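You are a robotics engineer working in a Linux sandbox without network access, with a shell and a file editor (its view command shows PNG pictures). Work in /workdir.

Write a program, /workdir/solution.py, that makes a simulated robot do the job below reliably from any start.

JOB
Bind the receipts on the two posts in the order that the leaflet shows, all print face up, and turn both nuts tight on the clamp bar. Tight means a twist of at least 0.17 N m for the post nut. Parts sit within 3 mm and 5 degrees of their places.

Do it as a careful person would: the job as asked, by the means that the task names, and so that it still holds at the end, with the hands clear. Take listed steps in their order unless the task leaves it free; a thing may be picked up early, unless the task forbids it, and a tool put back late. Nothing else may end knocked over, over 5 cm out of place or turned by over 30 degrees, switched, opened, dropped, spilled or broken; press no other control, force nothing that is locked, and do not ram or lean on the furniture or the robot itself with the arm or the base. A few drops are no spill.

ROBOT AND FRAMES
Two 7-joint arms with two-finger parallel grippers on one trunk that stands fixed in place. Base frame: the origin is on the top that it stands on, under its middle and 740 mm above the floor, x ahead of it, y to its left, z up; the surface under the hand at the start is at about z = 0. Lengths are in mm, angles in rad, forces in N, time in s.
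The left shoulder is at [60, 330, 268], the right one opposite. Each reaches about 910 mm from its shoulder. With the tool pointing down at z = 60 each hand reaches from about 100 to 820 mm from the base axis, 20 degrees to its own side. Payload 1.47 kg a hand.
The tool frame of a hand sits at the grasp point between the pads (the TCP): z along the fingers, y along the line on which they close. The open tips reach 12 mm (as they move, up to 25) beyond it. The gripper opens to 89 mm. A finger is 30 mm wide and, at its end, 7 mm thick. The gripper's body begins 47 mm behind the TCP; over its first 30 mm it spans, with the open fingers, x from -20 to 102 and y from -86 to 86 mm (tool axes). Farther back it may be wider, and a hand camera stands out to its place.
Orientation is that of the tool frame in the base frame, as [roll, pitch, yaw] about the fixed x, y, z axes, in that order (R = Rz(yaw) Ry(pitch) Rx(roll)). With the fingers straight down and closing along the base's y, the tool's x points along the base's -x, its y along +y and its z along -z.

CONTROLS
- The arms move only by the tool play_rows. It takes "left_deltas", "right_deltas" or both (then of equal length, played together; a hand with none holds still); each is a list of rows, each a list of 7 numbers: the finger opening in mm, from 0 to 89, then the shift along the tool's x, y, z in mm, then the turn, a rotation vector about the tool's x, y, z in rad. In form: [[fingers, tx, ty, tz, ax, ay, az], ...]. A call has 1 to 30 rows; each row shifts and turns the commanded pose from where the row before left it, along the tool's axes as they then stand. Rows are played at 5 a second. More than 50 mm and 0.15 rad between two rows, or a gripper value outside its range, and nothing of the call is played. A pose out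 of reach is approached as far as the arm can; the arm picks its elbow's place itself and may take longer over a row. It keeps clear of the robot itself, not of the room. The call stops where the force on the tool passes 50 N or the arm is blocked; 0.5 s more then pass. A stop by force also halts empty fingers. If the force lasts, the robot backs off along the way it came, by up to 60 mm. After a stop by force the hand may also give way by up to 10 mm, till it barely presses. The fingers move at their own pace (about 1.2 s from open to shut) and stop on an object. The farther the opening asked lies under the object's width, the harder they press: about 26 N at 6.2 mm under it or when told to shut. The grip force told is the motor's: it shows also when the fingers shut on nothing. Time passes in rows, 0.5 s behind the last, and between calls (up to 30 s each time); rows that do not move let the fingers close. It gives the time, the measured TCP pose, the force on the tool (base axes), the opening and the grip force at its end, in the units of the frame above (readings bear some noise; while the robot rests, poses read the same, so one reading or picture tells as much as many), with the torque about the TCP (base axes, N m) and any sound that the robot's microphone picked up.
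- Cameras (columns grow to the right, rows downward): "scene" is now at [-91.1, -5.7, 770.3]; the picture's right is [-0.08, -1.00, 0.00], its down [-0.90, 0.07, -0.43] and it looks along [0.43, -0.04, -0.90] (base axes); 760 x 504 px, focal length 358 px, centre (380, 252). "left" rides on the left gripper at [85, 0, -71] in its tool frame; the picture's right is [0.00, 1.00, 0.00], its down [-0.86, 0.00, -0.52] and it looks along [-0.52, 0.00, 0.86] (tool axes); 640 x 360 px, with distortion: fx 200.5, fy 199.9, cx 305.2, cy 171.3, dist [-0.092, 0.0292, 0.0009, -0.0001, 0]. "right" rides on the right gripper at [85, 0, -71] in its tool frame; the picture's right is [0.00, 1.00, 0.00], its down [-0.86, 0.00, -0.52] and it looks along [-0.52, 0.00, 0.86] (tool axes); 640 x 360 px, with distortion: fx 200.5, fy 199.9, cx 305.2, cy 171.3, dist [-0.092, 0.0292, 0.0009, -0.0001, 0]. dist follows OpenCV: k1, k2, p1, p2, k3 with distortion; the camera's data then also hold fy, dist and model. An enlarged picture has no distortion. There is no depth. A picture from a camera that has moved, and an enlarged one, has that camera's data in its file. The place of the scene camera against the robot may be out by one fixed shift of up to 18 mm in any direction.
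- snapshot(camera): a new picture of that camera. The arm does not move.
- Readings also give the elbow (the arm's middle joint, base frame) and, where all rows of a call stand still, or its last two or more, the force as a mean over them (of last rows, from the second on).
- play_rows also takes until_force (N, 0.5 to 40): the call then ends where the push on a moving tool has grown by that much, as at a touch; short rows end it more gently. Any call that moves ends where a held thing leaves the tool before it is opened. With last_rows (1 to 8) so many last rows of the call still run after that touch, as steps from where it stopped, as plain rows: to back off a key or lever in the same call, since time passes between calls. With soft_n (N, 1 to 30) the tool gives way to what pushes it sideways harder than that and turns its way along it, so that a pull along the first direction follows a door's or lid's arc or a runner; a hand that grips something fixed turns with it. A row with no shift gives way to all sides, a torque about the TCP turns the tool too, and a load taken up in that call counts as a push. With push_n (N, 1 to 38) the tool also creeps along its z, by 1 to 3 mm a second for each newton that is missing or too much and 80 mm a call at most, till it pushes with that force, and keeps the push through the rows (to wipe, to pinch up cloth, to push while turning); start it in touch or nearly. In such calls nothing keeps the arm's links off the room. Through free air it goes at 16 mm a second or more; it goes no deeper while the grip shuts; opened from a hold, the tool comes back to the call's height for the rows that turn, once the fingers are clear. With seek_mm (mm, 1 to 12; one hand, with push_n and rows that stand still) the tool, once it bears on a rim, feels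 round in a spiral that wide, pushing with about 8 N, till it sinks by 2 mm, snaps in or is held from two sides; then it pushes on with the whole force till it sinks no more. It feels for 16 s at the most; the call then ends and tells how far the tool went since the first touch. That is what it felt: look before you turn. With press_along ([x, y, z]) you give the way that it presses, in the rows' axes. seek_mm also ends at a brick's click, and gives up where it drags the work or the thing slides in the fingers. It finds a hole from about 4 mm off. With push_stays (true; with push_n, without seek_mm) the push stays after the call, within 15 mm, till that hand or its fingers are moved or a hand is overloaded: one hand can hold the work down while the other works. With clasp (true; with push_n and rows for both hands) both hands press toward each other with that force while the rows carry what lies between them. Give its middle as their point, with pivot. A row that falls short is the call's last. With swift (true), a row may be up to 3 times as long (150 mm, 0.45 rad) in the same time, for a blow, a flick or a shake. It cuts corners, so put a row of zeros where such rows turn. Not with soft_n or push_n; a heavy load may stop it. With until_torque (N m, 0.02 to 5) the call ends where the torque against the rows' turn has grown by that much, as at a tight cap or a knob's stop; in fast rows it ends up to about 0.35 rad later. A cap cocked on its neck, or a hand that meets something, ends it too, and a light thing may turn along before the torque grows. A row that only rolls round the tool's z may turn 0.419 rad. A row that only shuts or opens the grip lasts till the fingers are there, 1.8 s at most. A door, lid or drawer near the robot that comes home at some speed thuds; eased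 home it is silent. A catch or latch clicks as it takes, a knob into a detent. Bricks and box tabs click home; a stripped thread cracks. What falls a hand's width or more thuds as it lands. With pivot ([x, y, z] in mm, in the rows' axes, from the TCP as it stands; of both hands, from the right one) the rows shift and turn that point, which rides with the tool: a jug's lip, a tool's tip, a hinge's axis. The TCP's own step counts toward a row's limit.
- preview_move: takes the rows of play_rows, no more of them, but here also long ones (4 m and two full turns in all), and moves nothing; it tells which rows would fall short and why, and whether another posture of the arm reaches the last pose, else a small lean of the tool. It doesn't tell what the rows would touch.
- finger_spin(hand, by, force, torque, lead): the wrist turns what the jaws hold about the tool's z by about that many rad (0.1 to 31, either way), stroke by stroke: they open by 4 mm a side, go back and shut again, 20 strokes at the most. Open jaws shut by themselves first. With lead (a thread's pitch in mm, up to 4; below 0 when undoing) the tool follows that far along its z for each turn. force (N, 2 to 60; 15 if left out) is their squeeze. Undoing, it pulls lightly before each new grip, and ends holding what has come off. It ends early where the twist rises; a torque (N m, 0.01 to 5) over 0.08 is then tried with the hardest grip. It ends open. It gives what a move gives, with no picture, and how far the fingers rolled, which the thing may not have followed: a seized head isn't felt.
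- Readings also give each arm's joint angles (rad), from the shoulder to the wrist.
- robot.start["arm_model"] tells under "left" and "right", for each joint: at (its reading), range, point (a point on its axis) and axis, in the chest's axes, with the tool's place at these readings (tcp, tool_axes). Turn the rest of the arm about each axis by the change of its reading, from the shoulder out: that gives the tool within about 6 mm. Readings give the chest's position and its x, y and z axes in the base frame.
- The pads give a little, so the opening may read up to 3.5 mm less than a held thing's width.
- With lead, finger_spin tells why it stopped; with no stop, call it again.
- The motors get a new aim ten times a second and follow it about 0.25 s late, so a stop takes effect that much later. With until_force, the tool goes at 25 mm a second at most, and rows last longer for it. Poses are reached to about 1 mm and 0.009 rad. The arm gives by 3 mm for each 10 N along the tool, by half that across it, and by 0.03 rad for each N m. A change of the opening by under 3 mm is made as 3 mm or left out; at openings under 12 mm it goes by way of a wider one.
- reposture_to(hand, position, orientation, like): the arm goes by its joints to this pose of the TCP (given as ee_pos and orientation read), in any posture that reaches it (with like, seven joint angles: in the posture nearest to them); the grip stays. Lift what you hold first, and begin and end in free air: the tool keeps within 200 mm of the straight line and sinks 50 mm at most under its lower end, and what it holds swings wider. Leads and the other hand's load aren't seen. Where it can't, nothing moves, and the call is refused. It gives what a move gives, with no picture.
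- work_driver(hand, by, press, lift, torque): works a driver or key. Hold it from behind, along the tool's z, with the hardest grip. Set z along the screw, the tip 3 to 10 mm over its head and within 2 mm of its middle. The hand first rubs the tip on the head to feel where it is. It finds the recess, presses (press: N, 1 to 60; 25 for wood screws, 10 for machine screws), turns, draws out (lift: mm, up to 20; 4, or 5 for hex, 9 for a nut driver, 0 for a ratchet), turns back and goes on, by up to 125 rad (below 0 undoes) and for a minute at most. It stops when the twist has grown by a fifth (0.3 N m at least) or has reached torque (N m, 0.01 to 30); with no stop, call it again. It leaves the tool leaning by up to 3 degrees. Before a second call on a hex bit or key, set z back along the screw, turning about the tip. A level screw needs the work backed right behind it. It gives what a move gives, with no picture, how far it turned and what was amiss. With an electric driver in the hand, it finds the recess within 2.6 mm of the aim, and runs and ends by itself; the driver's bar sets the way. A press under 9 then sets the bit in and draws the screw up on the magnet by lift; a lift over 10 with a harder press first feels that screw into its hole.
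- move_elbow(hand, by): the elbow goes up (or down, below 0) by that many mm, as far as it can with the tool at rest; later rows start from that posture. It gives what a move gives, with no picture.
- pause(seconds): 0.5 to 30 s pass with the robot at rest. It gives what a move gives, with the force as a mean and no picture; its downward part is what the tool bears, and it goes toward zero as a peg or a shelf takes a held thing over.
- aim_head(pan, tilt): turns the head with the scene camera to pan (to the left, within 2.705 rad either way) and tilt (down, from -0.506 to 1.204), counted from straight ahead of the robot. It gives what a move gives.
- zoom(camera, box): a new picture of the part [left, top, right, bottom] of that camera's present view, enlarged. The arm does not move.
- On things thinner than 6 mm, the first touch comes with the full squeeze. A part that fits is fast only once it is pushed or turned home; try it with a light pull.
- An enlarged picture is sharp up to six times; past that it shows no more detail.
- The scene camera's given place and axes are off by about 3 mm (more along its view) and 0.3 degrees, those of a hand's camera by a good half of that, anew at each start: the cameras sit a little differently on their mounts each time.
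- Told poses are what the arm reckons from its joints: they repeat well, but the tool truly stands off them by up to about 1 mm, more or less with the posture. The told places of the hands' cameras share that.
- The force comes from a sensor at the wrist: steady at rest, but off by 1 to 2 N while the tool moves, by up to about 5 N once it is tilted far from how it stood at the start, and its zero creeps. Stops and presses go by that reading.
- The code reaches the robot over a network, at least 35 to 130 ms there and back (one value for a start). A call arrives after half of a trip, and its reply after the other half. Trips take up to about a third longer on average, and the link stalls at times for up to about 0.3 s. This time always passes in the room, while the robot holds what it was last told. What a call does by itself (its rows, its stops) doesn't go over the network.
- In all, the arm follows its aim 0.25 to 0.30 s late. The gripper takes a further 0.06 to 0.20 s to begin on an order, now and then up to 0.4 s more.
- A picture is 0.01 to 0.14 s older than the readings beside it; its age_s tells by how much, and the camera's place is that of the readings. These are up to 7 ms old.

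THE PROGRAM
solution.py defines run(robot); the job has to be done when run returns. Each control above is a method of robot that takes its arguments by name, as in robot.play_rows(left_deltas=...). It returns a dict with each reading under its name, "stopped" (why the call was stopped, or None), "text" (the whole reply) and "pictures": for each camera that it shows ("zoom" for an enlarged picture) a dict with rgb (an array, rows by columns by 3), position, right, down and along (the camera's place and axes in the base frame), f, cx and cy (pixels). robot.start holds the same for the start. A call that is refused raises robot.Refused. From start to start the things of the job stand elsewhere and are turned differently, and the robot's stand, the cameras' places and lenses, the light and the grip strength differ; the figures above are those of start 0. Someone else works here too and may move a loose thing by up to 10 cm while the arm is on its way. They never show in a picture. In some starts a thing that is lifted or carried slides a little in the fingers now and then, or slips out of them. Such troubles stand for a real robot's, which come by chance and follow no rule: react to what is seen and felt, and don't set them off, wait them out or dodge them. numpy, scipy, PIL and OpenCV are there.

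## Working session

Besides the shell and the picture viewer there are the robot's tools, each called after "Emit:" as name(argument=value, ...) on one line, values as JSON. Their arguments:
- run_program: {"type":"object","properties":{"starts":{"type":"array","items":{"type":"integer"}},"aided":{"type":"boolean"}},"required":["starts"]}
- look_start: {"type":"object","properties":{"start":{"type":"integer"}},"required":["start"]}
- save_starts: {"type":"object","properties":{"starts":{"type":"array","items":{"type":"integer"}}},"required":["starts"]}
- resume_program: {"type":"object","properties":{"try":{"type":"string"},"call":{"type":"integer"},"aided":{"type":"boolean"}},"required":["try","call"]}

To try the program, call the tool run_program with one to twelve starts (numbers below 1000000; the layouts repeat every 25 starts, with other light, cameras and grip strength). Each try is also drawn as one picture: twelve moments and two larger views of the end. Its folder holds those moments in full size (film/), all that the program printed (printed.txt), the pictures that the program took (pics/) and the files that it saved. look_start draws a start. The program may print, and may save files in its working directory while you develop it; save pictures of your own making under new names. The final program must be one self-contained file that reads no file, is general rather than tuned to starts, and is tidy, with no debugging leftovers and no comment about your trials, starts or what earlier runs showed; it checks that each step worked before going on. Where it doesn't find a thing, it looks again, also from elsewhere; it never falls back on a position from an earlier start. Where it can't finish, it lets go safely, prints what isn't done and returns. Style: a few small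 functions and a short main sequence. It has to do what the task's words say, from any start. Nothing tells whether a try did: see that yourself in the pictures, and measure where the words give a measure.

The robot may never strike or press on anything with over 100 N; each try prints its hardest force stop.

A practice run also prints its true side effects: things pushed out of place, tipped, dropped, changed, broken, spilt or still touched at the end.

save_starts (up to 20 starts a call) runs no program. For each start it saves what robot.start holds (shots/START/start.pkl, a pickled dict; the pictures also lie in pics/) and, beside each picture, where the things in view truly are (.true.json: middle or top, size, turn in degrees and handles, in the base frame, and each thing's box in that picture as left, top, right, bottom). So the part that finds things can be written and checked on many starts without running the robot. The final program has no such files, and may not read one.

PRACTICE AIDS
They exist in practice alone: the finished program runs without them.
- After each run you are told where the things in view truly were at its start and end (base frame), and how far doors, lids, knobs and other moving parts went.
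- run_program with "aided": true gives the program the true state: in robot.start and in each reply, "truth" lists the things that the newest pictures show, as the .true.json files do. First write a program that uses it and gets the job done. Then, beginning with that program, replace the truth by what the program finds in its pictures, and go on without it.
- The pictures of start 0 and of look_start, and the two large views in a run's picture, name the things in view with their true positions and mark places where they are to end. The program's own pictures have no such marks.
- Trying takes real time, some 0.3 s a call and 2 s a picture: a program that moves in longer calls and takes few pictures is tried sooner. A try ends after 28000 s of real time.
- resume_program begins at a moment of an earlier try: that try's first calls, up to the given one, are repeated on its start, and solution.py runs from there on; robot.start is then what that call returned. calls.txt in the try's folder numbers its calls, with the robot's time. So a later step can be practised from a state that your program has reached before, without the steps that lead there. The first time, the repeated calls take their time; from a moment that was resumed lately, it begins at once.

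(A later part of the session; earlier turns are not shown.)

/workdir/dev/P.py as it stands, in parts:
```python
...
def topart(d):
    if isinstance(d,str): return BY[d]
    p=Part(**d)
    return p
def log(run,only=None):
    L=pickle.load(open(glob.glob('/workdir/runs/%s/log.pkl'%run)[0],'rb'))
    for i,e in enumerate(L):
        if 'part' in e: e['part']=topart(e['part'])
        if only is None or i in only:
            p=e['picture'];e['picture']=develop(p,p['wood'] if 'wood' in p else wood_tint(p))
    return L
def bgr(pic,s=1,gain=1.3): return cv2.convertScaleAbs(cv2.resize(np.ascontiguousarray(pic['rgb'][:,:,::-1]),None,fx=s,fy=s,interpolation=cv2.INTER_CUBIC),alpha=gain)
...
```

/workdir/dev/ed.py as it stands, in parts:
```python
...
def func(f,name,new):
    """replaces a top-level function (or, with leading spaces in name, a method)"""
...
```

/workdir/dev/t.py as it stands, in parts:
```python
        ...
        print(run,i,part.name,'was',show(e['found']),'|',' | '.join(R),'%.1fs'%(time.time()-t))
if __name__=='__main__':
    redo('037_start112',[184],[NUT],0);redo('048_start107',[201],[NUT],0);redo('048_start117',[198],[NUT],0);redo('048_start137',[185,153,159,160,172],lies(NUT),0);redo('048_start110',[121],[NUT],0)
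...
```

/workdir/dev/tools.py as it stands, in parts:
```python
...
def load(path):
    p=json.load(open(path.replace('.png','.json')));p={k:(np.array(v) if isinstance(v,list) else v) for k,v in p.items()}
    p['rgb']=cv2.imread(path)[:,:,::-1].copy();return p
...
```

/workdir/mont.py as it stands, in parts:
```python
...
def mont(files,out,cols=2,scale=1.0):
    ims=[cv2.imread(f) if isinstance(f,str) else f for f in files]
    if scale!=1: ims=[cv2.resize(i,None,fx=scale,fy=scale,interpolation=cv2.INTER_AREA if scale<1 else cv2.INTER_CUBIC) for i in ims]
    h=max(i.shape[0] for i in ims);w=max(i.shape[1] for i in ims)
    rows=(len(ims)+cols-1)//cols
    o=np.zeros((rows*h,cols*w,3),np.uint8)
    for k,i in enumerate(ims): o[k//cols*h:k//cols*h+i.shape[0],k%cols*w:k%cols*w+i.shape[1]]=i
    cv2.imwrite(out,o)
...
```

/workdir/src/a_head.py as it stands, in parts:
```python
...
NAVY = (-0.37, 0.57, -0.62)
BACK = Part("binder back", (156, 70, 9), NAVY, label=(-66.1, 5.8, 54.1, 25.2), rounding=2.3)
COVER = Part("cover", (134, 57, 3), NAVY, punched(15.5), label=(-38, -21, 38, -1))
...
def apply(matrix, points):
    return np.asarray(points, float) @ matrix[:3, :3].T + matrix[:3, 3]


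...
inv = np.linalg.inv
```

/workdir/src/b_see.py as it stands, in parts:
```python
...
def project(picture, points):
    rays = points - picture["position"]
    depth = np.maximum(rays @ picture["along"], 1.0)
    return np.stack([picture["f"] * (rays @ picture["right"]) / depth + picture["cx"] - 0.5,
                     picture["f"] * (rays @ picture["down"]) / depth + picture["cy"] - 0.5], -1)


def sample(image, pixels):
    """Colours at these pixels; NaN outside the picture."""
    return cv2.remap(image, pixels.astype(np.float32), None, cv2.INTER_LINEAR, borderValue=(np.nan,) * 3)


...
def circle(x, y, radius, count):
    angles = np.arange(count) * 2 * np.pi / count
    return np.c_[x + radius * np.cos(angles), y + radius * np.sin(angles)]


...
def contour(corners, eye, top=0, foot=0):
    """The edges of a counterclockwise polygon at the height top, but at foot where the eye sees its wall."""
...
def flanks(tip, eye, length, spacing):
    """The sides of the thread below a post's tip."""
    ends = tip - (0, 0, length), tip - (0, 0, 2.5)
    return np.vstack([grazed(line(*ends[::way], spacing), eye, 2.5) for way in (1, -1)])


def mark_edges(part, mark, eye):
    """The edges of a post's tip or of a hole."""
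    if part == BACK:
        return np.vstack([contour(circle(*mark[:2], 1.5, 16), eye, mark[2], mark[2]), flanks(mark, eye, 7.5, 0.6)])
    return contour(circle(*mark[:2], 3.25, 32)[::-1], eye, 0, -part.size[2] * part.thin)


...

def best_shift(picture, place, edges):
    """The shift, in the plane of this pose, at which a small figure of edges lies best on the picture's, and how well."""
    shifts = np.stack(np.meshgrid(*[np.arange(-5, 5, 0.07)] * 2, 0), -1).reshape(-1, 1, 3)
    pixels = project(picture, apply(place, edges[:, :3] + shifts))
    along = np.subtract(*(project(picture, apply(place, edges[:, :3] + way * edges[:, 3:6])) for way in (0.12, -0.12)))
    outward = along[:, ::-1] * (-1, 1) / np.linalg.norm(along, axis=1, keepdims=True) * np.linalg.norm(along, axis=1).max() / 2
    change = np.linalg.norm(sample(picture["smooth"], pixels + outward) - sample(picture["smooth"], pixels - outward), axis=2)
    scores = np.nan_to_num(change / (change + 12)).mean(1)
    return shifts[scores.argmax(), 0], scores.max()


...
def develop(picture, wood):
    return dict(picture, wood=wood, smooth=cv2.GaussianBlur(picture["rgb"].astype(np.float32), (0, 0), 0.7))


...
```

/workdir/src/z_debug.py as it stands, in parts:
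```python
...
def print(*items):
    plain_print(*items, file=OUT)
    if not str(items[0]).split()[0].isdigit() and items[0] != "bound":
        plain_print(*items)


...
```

View /workdir/view/a.png

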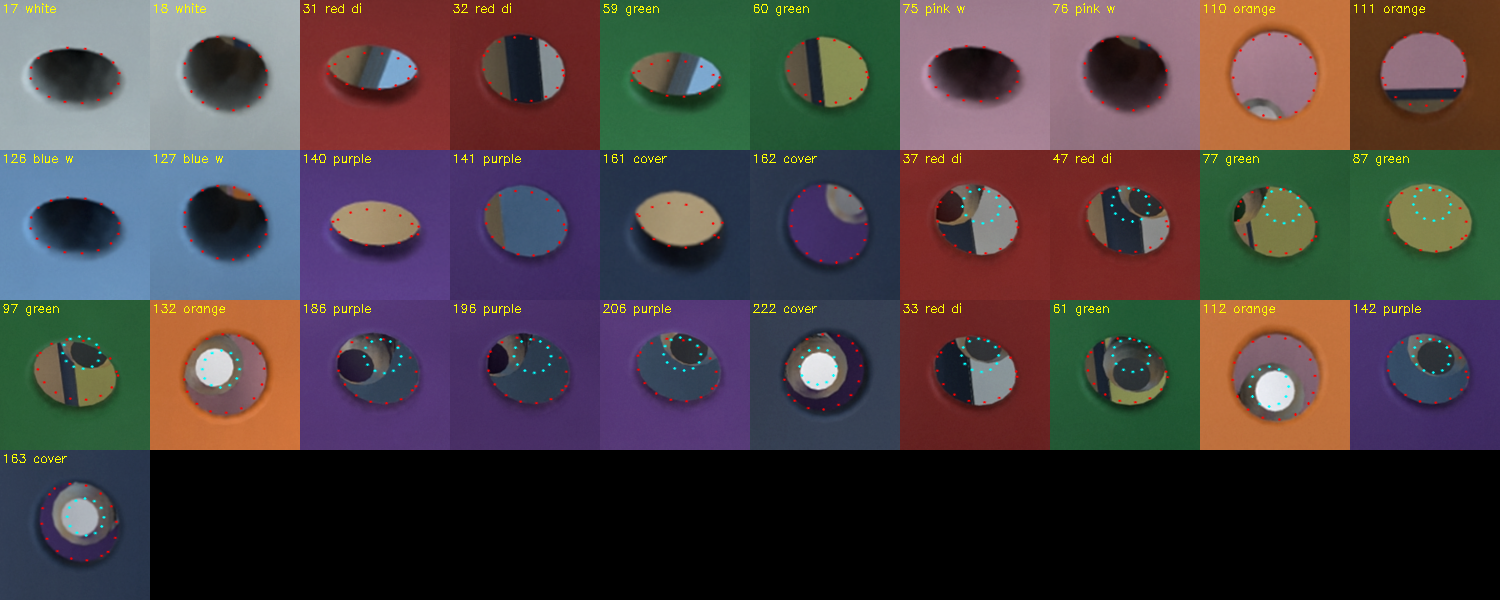

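```bash
cd /workdir; cat > dev/e.py <<'E'
from ed import *
func('b','best_shift','''
def find_mark(picture, part, place, mark):
    """Where, in the part's frame, an enlarged picture shows this hole or post tip, and how clearly.

    The flat end of a post is even in colour, and so is the paper round a hole.
    """
    eye = apply(inv(place), picture["position"])
    if part == BACK:
        rim, sides = contour(circle(*mark[:2], 1.5, 16), eye, mark[2], mark[2]), flanks(mark, eye, 7.5, 0.6)
    else:
        rim, sides = contour(circle(*mark[:2], 3.25, 32)[::-1], eye, -BEVEL, BEVEL * part.thin - part.size[2] * part.thin), np.zeros((0, 6))
    edges, shifts = np.vstack([rim, sides]), np.stack(np.meshgrid(*[np.arange(-5, 5, 0.07)] * 2, 0), -1).reshape(-1, 1, 3)
    pixels = project(picture, apply(place, edges[:, :3] + shifts))
    along = np.subtract(*(project(picture, apply(place, edges[:, :3] + way * edges[:, 3:])) for way in (0.1, -0.1)))
    outward = along[:, ::-1] * (-1, 1) / np.linalg.norm(along, axis=1, keepdims=True) * np.linalg.norm(along, axis=1).max()
    own, other = (sample(picture["smooth"], pixels + way * outward) for way in (-1, 1))
    even = own[:, :len(rim)]
    step, stray = (np.linalg.norm(change, axis=2) for change in (own - other, even - even.mean(1, keepdims=True)))
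    scores = np.nan_to_num((step / (step + 12)).mean(1) - EVEN * (part == BACK) * (stray / (stray + 12)).mean(1))
    return mark + shifts[scores.argmax(), 0], scores.max()
''')
func('b','mark_edges','')
E
(cd dev && python e.py); cat > dev/t_mark.py <<'E'
from P import *
import P
def marks(run,back=True):
    L=pickle.load(open('/workdir/runs/%s/log.pkl'%run,'rb'));out=[]
    for i,e in enumerate(L):
        if e['tag']=='mark' and (e['part']['name']=='binder back')==back:
            e['part']=topart(e['part']);e['picture']=develop(e['picture'],e['picture']['wood']);out.append((i,e))
    return out
def tile(i,e,at,text='',R=7,size=130):
    pic,place,mark=e['picture'],e['place'],e['mark'];c=project(pic,apply(place,mark));k=pic['f']/np.linalg.norm(apply(place,mark)-pic['position']);s=size/(2*R*k)
    M=np.array([[s,0,size/2-s*c[0]],[0,s,size/2-s*c[1]]]);im=cv2.warpAffine(bgr(pic,1,1.2),M,(size,size),flags=cv2.INTER_AREA)
    for u in project(pic,apply(place,np.c_[circle(*at[:2],1.5 if e['part']==BACK else 3.25,12),np.full(12,at[2])]))@M[:,:2].T+M[:,2]: cv2.circle(im,tuple(int(v*16) for v in u),10,(0,0,255),-1,cv2.LINE_AA,4)
    cv2.putText(im,'%d %s'%(i,text),(2,12),0,.4,(0,255,255),1);return im
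def pair(a,b):
    R=[find_mark(e['picture'],e['part'],e['place'],e['mark']) for e in (a,b)];eye=a['picture']['position'];place=a['place']
    S=np.array([apply(place,r[0])-eye for r in R]);sc=80/np.linalg.norm(S[1]-S[0]);l,r=apply(inv(place),eye+sc*S)
    return R,sc,(l+r)/2-(a['mark']+b['mark'])/2,np.degrees(np.arctan2(r[1]-l[1],r[0]-l[0]))
if __name__=='__main__':
    ims=[]
    for run in sys.argv[1:]:
        M=marks(run)
        for (i,a),(j,b) in zip(M[::2],M[1::2]):
            R,sc,d,yaw=pair(a,b);ims+=[tile(i,a,R[0][0],'%.2f %.3f'%(R[0][1],sc)),tile(j,b,R[1][0],'%.2f y%.1f'%(R[1][1],yaw))]
    mont(ims,'view/a.png',12)
E
cat > dev/t2.py <<'E'
from t_mark import *
M=marks('050_start102',False)+marks('050_start139',False)
for bev in (0,0.2,0.35,0.5):
    P.BEVEL=bev;P.EVEN=0;D={}
    for (i,a),(j,b) in zip(M[::2],M[1::2]):
        R,sc,d,yaw=pair(a,b);D.setdefault(a['part'].name.split()[-1],[]).append((R[0][1]+R[1][1],1000*(sc-1),*d))
    print(bev,{k:np.mean(v,0).round(2).tolist() for k,v in D.items()})
E
python dev/t2.py; sed -i 's/^GOOD = 0.5 .*/&\nBEVEL, EVEN = 0.35, 0.7/' src/b_see.py; python dev/t_mark.py 050_start139 050_start102
```

```text
0 {'wad': [1.78, -1.16, 0.02, -0.02, 0.1], 'divider': [1.47, -6.81, 0.27, 0.01, 0.59], 'cover': [1.35, -8.24, -0.09, -0.09, 0.91], 'bar': [1.62, -0.0, -0.03, 0.08, 0.0]}
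0.2 {'wad': [1.78, -2.62, 0.02, -0.02, 0.22], 'divider': [1.68, -6.48, 0.25, 0.03, 0.56], 'cover': [1.55, -6.95, -0.07, -0.09, 0.77], 'bar': [1.65, -2.62, 0.08, 0.08, 0.23]}
0.35 {'wad': [1.77, -4.79, 0.07, -0.06, 0.4], 'divider': [1.71, -6.68, 0.26, 0.03, 0.58], 'cover': [1.6, -6.95, -0.07, -0.09, 0.77], 'bar': [1.66, -3.49, 0.04, 0.08, 0.31]}
0.5 {'wad': [1.76, -6.66, 0.05, -0.08, 0.55], 'divider': [1.7, -6.55, 0.25, 0.03, 0.57], 'cover': [1.63, -6.95, -0.08, -0.13, 0.77], 'bar': [1.68, -6.09, 0.15, 0.08, 0.53]}
```

View /workdir/view/a.png

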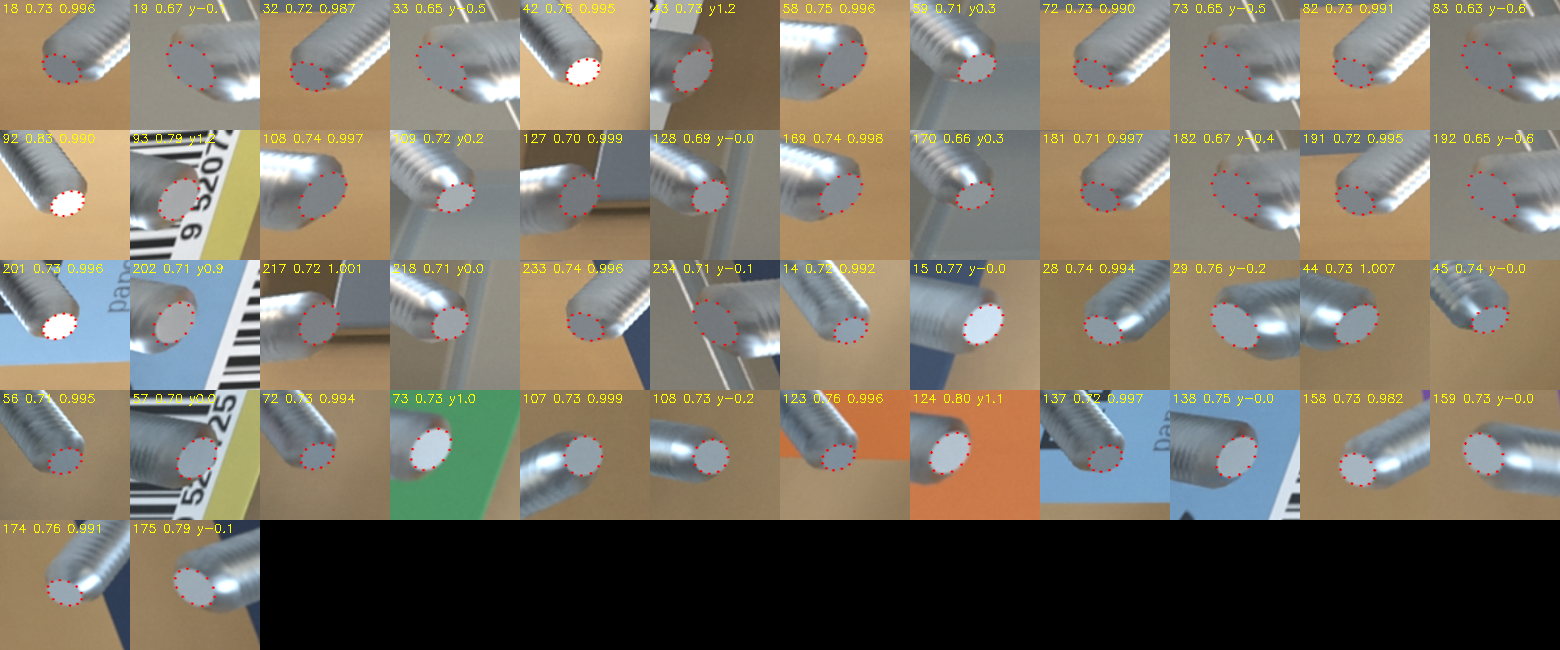

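```bash
cd /workdir && wc -l src/*.py && cat src/a_head.py
```

```text
  119 src/a_head.py
  324 src/b_see.py
  230 src/c_move.py
  789 src/d_job.py
   78 src/z_debug.py
 1540 total
"""Binds the receipts: wads, dividers, cover and clamp bar go onto the posts, then both nuts are turned tight.

Lengths are in mm, angles in rad. A pose is a 4x4 matrix in the base frame. A part's frame lies in the middle
of its top face, x along its length, y toward its holes, z out of its print.
"""
import contextlib
import itertools
from dataclasses import dataclass, field, replace

import cv2
import numpy as np
from scipy.spatial.transform import Rotation


@dataclass(frozen=True)
class Part:
    name: str
    size: tuple           # length, width, thickness
    colour: tuple         # log red/green, log blue/green and log brightness, each against the wood of the top
    holes: tuple = ()     # x, y, radius
    tab: float = None     # y of a divider's tab
    shade: float = 0.35   # how far the log brightness may stray
    rounding: float = 0   # radius of its edges
    lie: str = "flat"     # or "face down" or "on edge"; the frame is then that of the side which is on top
    label: tuple = field(default=(), compare=False)   # left, bottom, right, top
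    load: tuple = field(default=(), compare=False)    # blocks that stand on it and hide its edges

    @property
    def nut(self):
        return self.name == "nut"

    @property
    def sheet(self):
        return self.size[1] in (55, 57)

    @property
    def thin(self):
        return self.size[2] < 4

    @property
    def wall(self):
        """How much of its side shows. That of the bar mirrors what lies round it."""
        return {"clamp bar": 0, "nut": 11}.get(self.name, self.size[2])


def punched(y):
    return (-40, y, 3.25), (40, y, 3.25)


def wad(name, colour):
    return Part(name + " wad", WAD_SIZE, colour, punched(15.5))


def divider(name, colour, tab):
    return Part(name + " divider", (130, 55, 1.5), colour, punched(15.5), tab=tab, shade=0.5)


WAD_SIZE = (130, 55, 12)
NAVY = (-0.37, 0.57, -0.62)
BACK = Part("binder back", (156, 70, 9), NAVY, label=(-66.1, 5.8, 54.1, 25.2), rounding=2.3)
COVER = Part("cover", (134, 57, 3), NAVY, punched(15.5), label=(-38, -21, 38, -1))
BAR = Part("clamp bar", (120, 18, 9), (-0.22, 0.34, 0.35), punched(0), shade=0.7)
BAR_ON_EDGE = replace(BAR, lie="on edge", size=(120, 9, 18), holes=())
NUT = Part("nut", (25, 25, 16), (-0.2, 0.31, -0.85), ((0, 0, 2.85),), shade=0.5)
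NUT_ON_EDGE = replace(NUT, lie="on edge", size=(25, 25, 25))
NUT_FACE_DOWN = replace(NUT, lie="face down")
NUT_RINGS = (12.75, 0), (12.75, -11), (7, -16)    # radius and height of the knurled disc's rims and of the boss's
FINGERTIP = Part("fingertip", (0, 0, 0), NUT.colour)     # a point to be pressed on
FINGERS = Part("fingers", (30, 104, 0), NUT.colour, shade=1)
LEAFLET_ORDER = (
    wad("white", (-0.2, 0.28, 0.5)), divider("red", (0.79, 0.26, -0.31), -20.6),
    wad("yellow", (-0.15, -0.22, 0.36)), divider("green", (-0.93, -0.2, -0.37), -6.9),
    wad("pink", (0.11, 0.38, 0.3)), divider("orange", (0.37, -0.3, 0), 6.9),
    wad("blue", (-0.44, 0.5, 0.3)), divider("purple", (0.2, 0.99, -0.12), 20.6),
    COVER, BAR)
POSTS = np.array([[-46, 15.5, 78], [34, 15.5, 78]])   # their tips, in the frame of the back


def lies(part):
    """The ways in which the part may come to lie, first as it should."""
    if part.sheet:
        return part, replace(part, lie="face down", tab=None, label=())
    return {NUT: (NUT, NUT_ON_EDGE, NUT_FACE_DOWN), BAR: (BAR, BAR_ON_EDGE)}.get(part, (part,))


# ---------------------------------------------------------------- poses

def pose(position=(0, 0, 0), turn=(0, 0, 0)):
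    matrix = np.eye(4)
    matrix[:3, :3] = Rotation.from_rotvec(turn).as_matrix()
    matrix[:3, 3] = position
    return matrix


def level(x, y, z, yaw=0.0):
    return pose((x, y, z), (0, 0, yaw))


def apply(matrix, points):
    return np.asarray(points, float) @ matrix[:3, :3].T + matrix[:3, 3]


def turn_of(matrix):
    return Rotation.from_matrix(matrix[:3, :3]).as_rotvec()


def yaw_of(matrix):
    return np.arctan2(matrix[1, 0], matrix[0, 0])


def tilt_of(matrix):
    return np.arccos(min(1.0, abs(matrix[2, 2])))


def wrap(angle):
    return (angle + np.pi) % (2 * np.pi) - np.pi


inv = np.linalg.inv
```

```bash
cd /workdir && cat src/b_see.py
```

```text
# ---------------------------------------------------------------- seeing

GOOD = 0.5      # share of a part's edges that has to be found
BEVEL, EVEN = 0.35, 0.7
FALLEN = [*itertools.product((5, 20, 40, 60, 80), [(0, 0, 0)]),     # heights and tilts at which a part may land
          *itertools.product((18, 35, 60), [(0.5, 0, 0), (-0.5, 0, 0), (1.1, 0, 0), (-1.1, 0, 0), (0, 0.4, 0), (0, -0.4, 0)])]
TRIED = []  #D


def project(picture, points):
    rays = points - picture["position"]
    depth = np.maximum(rays @ picture["along"], 1.0)
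    return np.stack([picture["f"] * (rays @ picture["right"]) / depth + picture["cx"] - 0.5,
                     picture["f"] * (rays @ picture["down"]) / depth + picture["cy"] - 0.5], -1)


def sample(image, pixels):
    """Colours at these pixels; NaN outside the picture."""
    return cv2.remap(image, pixels.astype(np.float32), None, cv2.INTER_LINEAR, borderValue=(np.nan,) * 3)


def tint(rgb):
    red, green, blue = np.moveaxis(np.log(rgb + 4.0), -1, 0)
    return np.stack([red - green, blue - green, (red + green + blue) / 3], -1)


def wood_tint(picture):
    """The tint of the wooden top, which stands for the camera's colour cast and exposure."""
    tints = tint(picture["rgb"][::3, ::3]).reshape(-1, 3)
    wooden = (np.abs(tints[:, :2] - (0.18, -0.31)) < 0.17).all(1)
    return np.median(tints[wooden], 0) if wooden.sum() > 200 else np.array([0.18, -0.31, 4.45])


def likeness(picture, rgb, part):
    """How well each colour suits the part, from 0 to 1. Vivid colours and black shift most with the light."""
    off = tint(rgb) - picture["wood"] - part.colour
    slack = 0.075 + 0.16 * np.hypot(part.colour[0] + 0.19, part.colour[1] - 0.31) + 0.04 * part.nut
    far = (off[..., 0] ** 2 + off[..., 1] ** 2) / slack ** 2 + ((off[..., 2] + 0.1) / (1.4 * part.shade)) ** 2
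    return np.nan_to_num(1 / (1 + (far / 2) ** 2))


def box_corners(left, bottom, right, top):
    return np.array([[left, bottom], [right, bottom], [right, top], [left, top]], float)


def circle(x, y, radius, count):
    angles = np.arange(count) * 2 * np.pi / count
    return np.c_[x + radius * np.cos(angles), y + radius * np.sin(angles)]


def outline(part, margin=0):
    x, y = np.array(part.size[:2]) / 2 + margin
    if part.nut:
        return circle(0, 0, NUT_RINGS[0][0] + margin, 32)
    corners = box_corners(-x, -y, x, y)
    if part.tab is None:
        return corners
    return np.insert(corners, 2, box_corners(x, part.tab - 6.9, x + 14, part.tab + 6.9), axis=0)


def space_round(part, place, margin):
    """Points that span the part and a margin round it."""
    rim = outline(part, margin)
    return apply(place, np.c_[rim, np.zeros(len(rim))])


def line(start, end, spacing):
    """Rows of point and tangent along a straight edge."""
    start, way = np.array(start, float), np.subtract(end, start)
    length = np.linalg.norm(way)
    count = max(1, int(length / spacing)) if length > 0.5 else 0
    return np.array([[*(start + way * (i + 0.5) / count), *way / length] for i in range(count)]).reshape(-1, 6)


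def contour(corners, eye, top=0, foot=0):
    """The edges of a counterclockwise polygon at the height top, but at foot where the eye sees its wall."""
    edges = []
    for start, end in zip(corners, np.roll(corners, -1, 0)):
        z = foot if (eye[:2] - start) @ (end[1] - start[1], start[0] - end[0]) > 0 else top
        edges.append(line((*start, z), (*end, z), 3.5))
    return np.vstack(edges)


def grazed(edges, eye, radius):
    """Moves edges from the core of a rounded shape out to where the eye's rays graze it."""
    outward = np.cross(edges[:, 3:], eye - edges[:, :3])
    return np.c_[edges[:, :3] + radius * outward / np.linalg.norm(outward, axis=1, keepdims=True), edges[:, 3:]]


def finger_edges():
    """The outline of the wide open fingers as their camera sees it, in the tool frame."""
    spans = np.array([[(15, 52.1, -4), (15, 52.1, 9)], [(13.3, 50, 12.2), (13.3, 47.4, 12.2)],
                      [(8, 44.4, 10.2), (-12, 44.4, 10.2)], [(-14.3, 44.4, 8), (-14.3, 44.4, -20)]])
    return np.vstack([line(*ends, 0.8) for ends in (*spans, *spans[:, ::-1] * (1, -1, 1))])


def nut_edges(part, eye):
    """The outline of a nut that has fallen over, and its hole if the eye sees one. On edge, its boss points along -x."""
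    lie = pose((5.5, 0, -12.5), (0, np.pi / 2, 0)) if part == NUT_ON_EDGE else pose((0, 0, -16), (np.pi, 0, 0))
    *rings, top, bottom = (apply(lie, np.c_[circle(0, 0, radius, 32), np.full(32, z)])
                           for radius, z in (*NUT_RINGS, (2.85, 0), (2.85, -16)))
    points, sight = np.vstack(rings), eye / np.linalg.norm(eye)
    across = np.cross((0, 1, 0.01), sight)
    flat = (points - eye) @ np.c_[across, np.cross(sight, across)] / ((eye - points) @ sight)[:, None]
    hull = cv2.convexHull(1000 * flat.astype(np.float32), returnPoints=False)[:, 0]
    groups = [(0, line(points[a], points[b], 2)) for a, b in zip(hull, np.roll(hull, -1)) if (a < 64) == (b < 64)]
    for hole, facing in ((top, lie[:3, 2]), (bottom, -lie[:3, 2])):
        if facing @ sight > 0.25:
            groups += [(1, line(start, end, 1)) for start, end in zip(hole[::2], np.roll(hole[::2], 1, 0))]
    return groups


def flanks(tip, eye, length, spacing):
    """The sides of the thread below a post's tip."""
    ends = tip - (0, 0, length), tip - (0, 0, 2.5)
    return np.vstack([grazed(line(*ends[::way], spacing), eye, 2.5) for way in (1, -1)])


def visible_edges(part, eye):
    """The part's edges as the eye sees them: rows of point, tangent and group (0 outline, 1 holes or posts, 2 label)."""
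    if part == FINGERS:
        return np.pad(finger_edges(), ((0, 0), (0, 1)))
    if part in (NUT_ON_EDGE, NUT_FACE_DOWN):
        return np.vstack([np.c_[edges, np.full(len(edges), group)] for group, edges in nut_edges(part, eye)])
    radius = part.rounding
    groups = [(0, grazed(contour(outline(part, -radius), eye, -radius, radius - part.wall), eye, radius))]
    groups += [(1, contour(circle(*hole, 16)[::-1], eye, 0, -part.size[2] * part.thin)) for hole in part.holes]
    if part.label:
        groups.append((2, contour(box_corners(*part.label), eye)))
    if part == BAR_ON_EDGE and abs(eye[1]) > 0.3 * np.linalg.norm(eye):
        flank = pose((0, np.copysign(4.5, eye[1]), -9), (np.pi / 2, 0, 0))
        rims = [apply(flank, np.c_[circle(*hole, 16), np.zeros(16)]) for hole in BAR.holes]
        groups += [(1, line(*ends, 2)) for rim in rims for ends in zip(rim, np.roll(rim, 1, 0))]
    if part == BACK:
        groups += [(1, flanks(tip, eye, 15, 1)) for tip in POSTS]
    return np.vstack([np.c_[edges, np.full(len(edges), group)] for group, edges in groups])


def as_block(part, place):
    """A block is a pose with the low and the high corner of a box."""
    rim = outline(part, 1)
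    return place, (*rim.min(0), -part.size[2] - 0.5), (*rim.max(0), 0.3)


def moved(by, blocks):
    return tuple((by @ place, low, high) for place, low, high in blocks)


def hidden(points, eye, blocks):
    """Which points lie behind any of the blocks."""
    mask = np.zeros(len(points), bool)
    for place, low, high in blocks:
        start = apply(inv(place), eye)
        rays = apply(inv(place), points) - start + 1e-9
        crossings = np.sort([(np.array(low) - start) / rays, (np.array(high) - start) / rays], 0)
        enter, leave = crossings[0].max(1), crossings[1].min(1)
        mask |= (enter < leave) & (enter < 1) & (leave > 0)
    return mask


def edges_in_view(picture, part, place, blocks):
    edges = visible_edges(part, apply(inv(place), picture["position"]))
    points = apply(place, edges[:, :3])
    pixels = project(picture, points)
    framed = ((pixels > 8) & (pixels + 8 < picture["rgb"].shape[1::-1])).all(1)
    return edges[framed & ~hidden(points, picture["position"], [*blocks, *moved(place, part.load)])]


def edge_offsets(picture, part, place, edges, reach):
    """For each edge point: how far off (px) the picture's edge lies, within about reach mm, and how clear it is."""
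    rims = np.c_[edges[:, :2], np.where((edges[:, 2] == -part.wall) & (part.wall > 10), 0, edges[:, 2])]
    pixels, along, rims = (project(picture, apply(place, p)) for p in (edges[:, :3], edges[:, :3] + edges[:, 3:6], rims))
    along = (along - pixels) / (np.linalg.norm(along - pixels, axis=1, keepdims=True) + 1e-9)
    outward = along[:, ::-1] * (-1, 1)
    span = max(1.5, reach * picture["f"] / np.linalg.norm(place[:3, 3] - picture["position"]))
    steps = np.arange(-int(1.5 * span) - 5, int(1.5 * span) + 5.1, 0.5)
    across = pixels[:, None] + steps[:, None] * outward[:, None]
    colours = np.mean([sample(picture["smooth"], across + shift * along[:, None]) for shift in (-1, 0, 1)], 0)
    change = np.nan_to_num(np.linalg.norm(colours[:, 8:-4] - colours[:, 4:-8], axis=2))
    steps, to_rim = steps[6:-6], ((rims - pixels) * outward).sum(1, keepdims=True)
    steps = np.where(abs(steps - to_rim) < abs(steps), steps - to_rim, steps)     # a wall shows by its rim or its foot
    own = likeness(picture, colours, part)
    border = np.where(edges[:, 6:] == 0, 0.15 + own[:, 1:-11] * (1.2 - own[:, 11:-1]), 1)
    peaks = (change >= np.roll(change, 1, 1)) & (change >= np.roll(change, -1, 1))
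    merit = (peaks * np.sqrt(change) * border * np.exp(-0.5 * (steps / span) ** 2))[:, 1:-1]
    best, rows = merit.argmax(1) + 1, np.arange(len(edges))
    before, at, after = (change[rows, best + i] for i in (-1, 0, 1))
    offsets = steps[rows, best] + 0.25 * (before - after) / np.minimum(before - 2 * at + after, -1e-6)
    return outward, offsets, np.clip((at - 4) / 8, 0, 1) * (merit.max(1) > 0), span


def fit(picture, part, guess, slack, blocks=()):
    """Refines a pose until the part's edges lie on the picture's. slack: how far its height (mm) and tilt may be off.

    Returns the pose and, for each group of edges in view, the share that was found; the outline comes first.
    Of two holes or posts, the clearer one counts.
    """
    place = guess
    prior = np.diag(1 / np.array([30, 30, slack[0], slack[1], slack[1], 0.5]))
    for reach in (7, 5, 3.5, 2.5, 2.5, 1.5, 1.5, 1, 0.7, 0.7):
        edges = edges_in_view(picture, part, place, blocks)
        if len(edges) < 25:
            return place, [0.0]
        outward, offsets, clarity, span = edge_offsets(picture, part, place, edges, reach)
        pixels = project(picture, apply(place, edges[:, :3]))
        slopes = np.stack([((project(picture, apply(place @ pose(d[:3], d[3:]), edges[:, :3])) - pixels)
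                            * outward).sum(1) for d in np.eye(6) * 1e-3], 1) * 1e3
        drift = inv(guess) @ place
        drift, step = np.r_[drift[:3, 3], turn_of(drift)], np.zeros(6)
        for scale in (span, span / 2, span / 3, span / 4):
            weights = clarity / (1 + ((offsets - slopes @ step) / scale) ** 2) ** 2 / scale ** 2 / 4
            step = np.linalg.solve(slopes.T * weights @ slopes + prior ** 2,
                                   slopes.T @ (weights * offsets) - prior ** 2 @ drift)
        place = place @ pose(step[:3], step[3:])
    found = clarity * (np.abs(offsets - slopes @ step) < 0.7 * span)
    groups, ends = edges[:, 6], np.where((edges[:, 6] == 1) & (not part.nut), edges[:, 0] > 0, 0)
    shares = [[found[(groups == group) & (ends == end)] for end in (0, 1)] for group in np.unique(groups)]
    return place, [max(each.sum() / max(len(each), 8) for each in share) for share in shares]


def find_mark(picture, part, place, mark):
    """Where, in the part's frame, an enlarged picture shows this hole or post tip, and how clearly.

    The flat end of a post is even in colour, and so is the paper round a hole.
    """
    eye = apply(inv(place), picture["position"])
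    if part == BACK:
        rim, sides = contour(circle(*mark[:2], 1.5, 16), eye, mark[2], mark[2]), flanks(mark, eye, 7.5, 0.6)
    else:
        rim, sides = contour(circle(*mark[:2], 3.25, 32)[::-1], eye, -BEVEL, BEVEL * part.thin - part.size[2] * part.thin), np.zeros((0, 6))
    edges, shifts = np.vstack([rim, sides]), np.stack(np.meshgrid(*[np.arange(-5, 5, 0.07)] * 2, 0), -1).reshape(-1, 1, 3)
    pixels = project(picture, apply(place, edges[:, :3] + shifts))
    along = np.subtract(*(project(picture, apply(place, edges[:, :3] + way * edges[:, 3:])) for way in (0.1, -0.1)))
    outward = along[:, ::-1] * (-1, 1) / np.linalg.norm(along, axis=1, keepdims=True) * np.linalg.norm(along, axis=1).max()
    own, other = (sample(picture["smooth"], pixels + way * outward) for way in (-1, 1))
    even = own[:, :len(rim)]
    step, stray = (np.linalg.norm(change, axis=2) for change in (own - other, even - even.mean(1, keepdims=True)))
    scores = np.nan_to_num((step / (step + 12)).mean(1) - EVEN * (part == BACK) * (stray / (stray + 12)).mean(1))
    return mark + shifts[scores.argmax(), 0], scores.max()


def patches(picture, part, plane, extent, count):
    """Poses in the plane, within extent (x, y) of its origin, of the patches most like the part in colour and shape."""
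    cell = 2.0
    length, width, thickness = part.size
    xs, ys = (np.arange(-half - length / 2, half + length / 2, cell) for half in extent)
    grid = np.stack([*np.meshgrid(xs, ys), np.full((len(ys), len(xs)), -thickness / 2)], -1)
    like = likeness(picture, sample(picture["smooth"], project(picture, apply(plane, grid))), part).astype(np.float32)
    u, v = np.meshgrid(*[np.arange(-int(length / 3) - 4, int(length / 3) + 5) * cell] * 2)
    angles = [0] if part.nut else np.radians(np.arange(-88, 90, 4))
    scores = []
    for angle in angles:
        x, y = u * np.cos(angle) + v * np.sin(angle), v * np.cos(angle) - u * np.sin(angle)
        out = np.hypot(x, y) - length / 2 if part.nut else np.maximum(abs(x) - length / 2, abs(y) - width / 2)
        rim, ring = (out < 0) & (out > -14), (out > 2) & (out < 10)
        scores.append(cv2.filter2D(like, -1, rim / rim.sum() - 0.8 * ring / ring.sum(), borderType=cv2.BORDER_CONSTANT))
    score, turn = np.max(scores, 0), np.argmax(scores, 0)
    for _ in range(count):
        at = np.unravel_index(score.argmax(), score.shape)
        if score[at] < 0.25:
            return
        yield plane @ level(*grid[at][:2], 0, angles[turn[at]])
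        score[np.linalg.norm(grid - grid[at], axis=2) < max(width / 2, 25)] = 0


def coloured(picture, part, place, blocks):
    """Whether the rim of the part's top has its colour, as far as it is in view."""
    corners = outline(replace(part, tab=None), -3)
    points = apply(place, contour(corners, np.zeros(3))[:, :3])
    points = points[~hidden(points, picture["position"], [*blocks, *moved(place, part.load)])]
    return len(points) > 0 and likeness(picture, sample(picture["smooth"], project(picture, points[None])), part).mean() > 0.25


def along_ray(picture, place, z):
    """The pose at this height that lies behind the same pixel."""
    ray = picture["position"] - place[:3, 3]
    return pose(ray * (z - place[2, 3]) / ray[2]) @ place


def printed(picture, place, blocks):
    """Whether a sheet shows print: marks away from its edges and holes that are darker or lighter than the rest."""
    points = apply(place, np.stack(np.meshgrid(np.arange(-55, 55, 0.5), np.arange(-23, 9, 0.5), 0), -1)[:, :, 0])
    light = np.nan_to_num(tint(sample(picture["smooth"], project(picture, points)))[..., 2]).astype(np.float32)
    seen = (light > 0) & ~hidden(points.reshape(-1, 3), picture["position"], blocks).reshape(light.shape)
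    marks = np.maximum(*(cv2.morphologyEx(light, kind, np.ones((9, 9))) for kind in (cv2.MORPH_TOPHAT, cv2.MORPH_BLACKHAT)))
    return (seen & (marks > 0.25)).sum() > 0.03 * seen.sum()


def detect(picture, part, plane, extent, blocks, fallen=False):
    """How well the part is seen at or near the plane's origin, and its pose. A freer fit has to be clearly better."""
    slacks = ((0.3, 0.003), (10, 0.003)) if part.nut else ((10, 0.003), (10, 0.15))
    turns = 12 if part == NUT_ON_EDGE else 2 if part.sheet or part == BACK else 1
    shifts = [(0, 0)] + list(circle(0, 0, 4.5, 4)) * (part == NUT)
    guesses = [patch @ level(*shift, 0, 2 * np.pi * i / turns)
               for patch in patches(picture, part, plane, extent, 2) for i in range(turns) for shift in shifts] + [plane]
    if fallen:
        part, slacks = replace(part, label=()), slacks[1:]
        guesses = [along_ray(picture, guess, z) @ pose(turn=tilt) for guess in guesses for z, tilt in FALLEN
                   if not (tilt[0] and not part.sheet or tilt[1] and part.nut)]
    best = GOOD + 0.2 * (part in (BAR_ON_EDGE, NUT_ON_EDGE, NUT_FACE_DOWN)), None     # plain shapes are easily mistaken
    for guess, (rank, slack) in itertools.product(guesses, enumerate(slacks)):
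        place, shares = fit(picture, part, guess, slack, blocks)
        TRIED.append((min(shares), place))  #D
        quality = min(shares) - 0.08 * rank - 0.1 * fallen
        another = part.nut and abs(place[2, 3] - guess[2, 3]) > 30
        if quality > best[0] and not another and coloured(picture, part, place, blocks):
            if not part.sheet or printed(picture, place, [*blocks, *moved(place, part.load)]) == (part.lie == "flat"):
                best = quality, place
    return (GOOD, None) if best[1] is None else best


def develop(picture, wood):
    return dict(picture, wood=wood, smooth=cv2.GaussianBlur(picture["rgb"].astype(np.float32), (0, 0), 0.7))


def box_round(lens, points):
    """The box, in a camera's whole picture, that takes in these points."""
    flat = (project(lens, points) - (lens["cx"], lens["cy"])) / lens["f"]
    square, (k1, k2, *_) = np.minimum((flat ** 2).sum(1, keepdims=True), 3), lens.get("dist", (0, 0))
    pixels = flat * (1 + k1 * square + k2 * square ** 2) * lens["f"] + (lens["cx"], lens["cy"])
    size = np.array(lens["rgb"].shape[1::-1])
    return np.r_[np.clip(pixels.min(0) - 8, 0, size - 60), np.clip(pixels.max(0) + 8, 60, size)].astype(int).tolist()
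```

```bash
cd /workdir && cat src/c_move.py
```

```text
# ---------------------------------------------------------------- moving

DOWN = pose(turn=(np.pi, 0, 0))     # turns a level frame into a tool frame with the fingers down
PARKED = [-0.3, -0.96, -0.39, 2.5, -0.32, 1.56, -0.53]
ERR = []  #D
TRAVEL = 150                        # height of the TCP at which a held part clears the posts and the cartons


class Setback(Exception):
    """A step did not work out; it may when it is begun anew."""


class NotFound(Setback):
    pass


class OutOfReach(Setback):
    pass


class NoGrip(Setback):
    pass


def fingertip(opening):
    """How far the fingertips reach beyond the TCP."""
    return np.interp(opening, [0, 25, 40, 55, 62, 70, 89], [24.8, 25.2, 24, 22, 20.7, 18.7, 12.2])


def raised(place, by):
    return level(0, 0, by) @ place


def at_height(place, z):
    return raised(place, z - place[2, 3])


def drawn_back(tool, by):
    return tool @ pose((0, 0, -by))


def hover(tool):
    """The pose at the travelling height from which the tool comes in to this one."""
    return at_height(drawn_back(tool, min(150, (TRAVEL - tool[2, 3]) / max(0.1, -tool[2, 2]))), TRAVEL)


def near_wall(tool):
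    """Whether the wrist comes near the wall behind the top, or the leaflet that leans against it."""
    x, _, z = apply(tool, [(0, 0, -150), (0, 0, -270)]).T
    return (x > 430 + 0.7 * np.minimum(z, 240)).any()


def rows_along(start, goals, opening, step, turn_step):
    rows = []
    for goal in goals:
        shift, turn = goal[:3, 3] - start[:3, 3], turn_of(inv(start) @ goal)
        count = int(max(np.linalg.norm(shift) / step, np.linalg.norm(turn) / turn_step)) + 1
        for i in range(count):
            axes = (start @ pose(turn=turn * i / count))[:3, :3]
            rows.append([float(value) for value in (opening, *shift @ axes / count, *turn / count)])
        start = goal
    return rows


class Arm:
    """One arm with its camera. tool is its measured pose, aim the commanded one, from which the rows go on."""

    def __init__(self, robot, name):
        self.robot, self.name, self.side = robot, name, 1 if name == "left" else -1
        self.base = np.array([60, 330 * self.side])
        self.opening, self.parked, self.stretched = 89, False, False
        self.hold = None    # the tool's pose in the frame of what it holds
        self.read(robot.start)
        self.aim = self.tool
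        self.lens, self.lens_tool = robot.start["pictures"][name], self.tool
        self.eye, self.wood = apply(inv(self.tool), self.lens["position"]), wood_tint(self.lens)

    def read(self, reply):
        turn = Rotation.from_euler("xyz", reply[self.name + "_orientation"]).as_rotvec()
        self.tool = pose(reply[self.name + "_ee_pos"], turn)
        self.width, self.torque = reply[self.name + "_grip_width"], reply[self.name + "_wrist_torque"][2]
        self.wrist = -self.side * reply[self.name + "_joint angles"][6]     # grows as the tool rolls clockwise

    def play(self, rows, **limits):
        """Tells whether the rows were played to their end."""
        reply = self.robot.play_rows(**{self.name + "_deltas": rows}, **limits)
        self.read(reply)
        self.stretched = "out of reach" in reply["text"]
        done = not reply["stopped"] and not self.stretched
        tell(self, reply, done)  #D
        if not done or "push_n" in limits:
            self.aim = self.tool
        return done

    def rest(self, count=1):
        return [[self.opening] + [0] * 6] * count

    def pressing(self, force):
        """The limits with which it presses straight down."""
        return dict(push_n=force, press_along=(-self.aim[2, :3]).tolist())

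    def move(self, *goals, step=45, **limits):
        """Moves straight from goal to goal. Tells whether it got to the last."""
        rows = rows_along(self.aim, goals, self.opening, step, 0.14) + self.rest()
        self.aim, self.parked = goals[-1], False
        return all(self.play(rows[first:first + 30], **limits) for first in range(0, len(rows), 30))

    def sink(self, goal):
        """Goes straight down until it touches. The first legs are short, and each makes up for the play in the joints."""
        top, trim = self.aim[2, 3], np.zeros(2)
        for z in [*np.arange(top - 4, max(top - 38, goal[2, 3] + 2), -4), goal[2, 3]]:
            trim += 0.6 * (self.aim[:2, 3] - trim - self.tool[:2, 3])
            touched = not self.move(level(*trim, 0) @ at_height(goal, z), step=5, until_force=4)
            ERR.append(np.linalg.norm(self.tool[:2, 3] - goal[:2, 3]))  #D
            if touched:
                break
        note("sink", np.array(ERR)); del ERR[:]  #D

    def roll(self, by, **limits):
        count = int(abs(by) / 0.4) + 1
        self.aim = self.aim @ pose(turn=(0, 0, by))
        return self.play([[self.opening, 0, 0, 0, 0, 0, by / count]] * count + self.rest(2), **limits)

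    def grip(self, opening):
        self.opening = float(min(opening, 89))
        self.play(self.rest())

    def holds(self, part):
        return abs(self.width - part.size[1]) < 2.5

    def carried(self):
        """The pose of what it holds."""
        return self.tool @ inv(self.hold)

    def lift(self):
        if self.aim[2, 3] < TRAVEL - 1:
            self.move(at_height(self.aim, TRAVEL), step=25)

    def park(self):
        """Swings the arm out of the way of the other one and of the head's view."""
        if not self.parked:
            goal = level(200, 520 * self.side, 300) @ DOWN
            self.lift()
            self.move(*self.route(self.aim, goal))
            with contextlib.suppress(self.robot.Refused):
                self.read(self.robot.reposture_to(hand=self.name, position=goal[:3, 3].tolist(),
                                                  orientation=[np.pi, 0, 0], like=PARKED))
                self.aim = goal
            self.parked = True

    def bearing(self, place):
        x, y = place[:2, 3] - self.base
        return np.arctan2(y, x)

    def twist(self, place):
        """How far the wrist is wound at this tool pose."""
        return wrap(yaw_of(place) - self.bearing(place))

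    def route(self, start, goal):
        """Waypoints that keep off the arm's own base and turn the wrist the way it is free to."""
        yaws = [self.bearing(end) + self.twist(end) for end in (start, goal)]
        leans = [turn_of(level(0, 0, 0, -yaw) @ end @ DOWN) for yaw, end in zip(yaws, (start, goal))]
        nearest = min(300, *(np.linalg.norm(end[:2, 3] - self.base) + 40 for end in (start, goal)))
        points = []
        for share in (0.25, 0.5, 0.75):
            position, yaw, lean = (a + (b - a) * share for a, b in ((start[:3, 3], goal[:3, 3]), yaws, leans))
            out = position[:2] - self.base
            out *= max(1, nearest / np.linalg.norm(out))
            points.append(level(*(self.base + out), position[2], yaw) @ pose(turn=lean) @ DOWN)
        return points + [goal]

    def reaches(self, path):
        return reach_together({self: path})

    def travel(self, goal):
        if not self.move(*self.route(self.aim, goal)):
            raise Setback("the %s hand was stopped on its way" % self.name)
        off = inv(goal) @ self.tool
        if np.linalg.norm(off[:3, 3]) > 1.5 or np.linalg.norm(turn_of(off)) > 0.012:
            note("resync", off)  #D
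            self.aim = self.tool

    def look(self, points):
        """An enlarged picture of the space round these points."""
        box = box_round(self.lens, apply(self.lens_tool @ inv(self.tool), points))
        picture = self.robot.zoom(camera=self.name, box=box)["pictures"]["zoom"]
        return develop(dict(picture, position=apply(self.tool, self.eye)), self.wood)

    def blocks(self):
        """The gripper, as boxes that hide things from its camera."""
        half, tip = self.width / 2, fingertip(self.width)
        boxes = [((-45, -65, -200), (45, 65, -46))]
        for side in (-1, 1):
            for x, outer, low in ((16, half + 12, tip + 1), (19, half + 44, tip - 36)):
                boxes.append(((-x, min(side * half, side * outer), -50), (x, max(side * half, side * outer), low)))
        return [(self.tool, low, high) for low, high in boxes]


def reach_together(paths):
    """Whether these hands, one after the other, can each follow its path."""
    paths = {arm: arm.route(arm.aim, path[0]) + path[1:] for arm, path in paths.items()}
    if any(near_wall(tool) for path in paths.values() for tool in path):
        return False
    plans, deltas = {arm: rows_along(arm.aim, path, arm.opening, 1000, 4) for arm, path in paths.items()}, {}
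    for arm in plans:
        deltas[arm.name + "_deltas"] = [row for mover, rows in plans.items()
                                        for row in (rows if mover is arm else arm.rest(len(rows)))]
    try:
        text = arm.robot.preview_move(**deltas)["text"]
    except arm.robot.Refused as refusal:
        text = str(refusal)
    return "every row is in reach" in text


class Head:
    """The scene camera, aimed at the middle of the top."""

    def __init__(self, robot):
        self.robot = robot
        robot.aim_head(pan=-0.15, tilt=1.15)
        self.lens = robot.snapshot(camera="scene")["pictures"]["scene"]
        self.wood = wood_tint(self.lens)

    def look(self, points):
        return develop(self.robot.zoom(camera="scene", box=box_round(self.lens, points))["pictures"]["zoom"], self.wood)

    def blocks(self):
        return []
```

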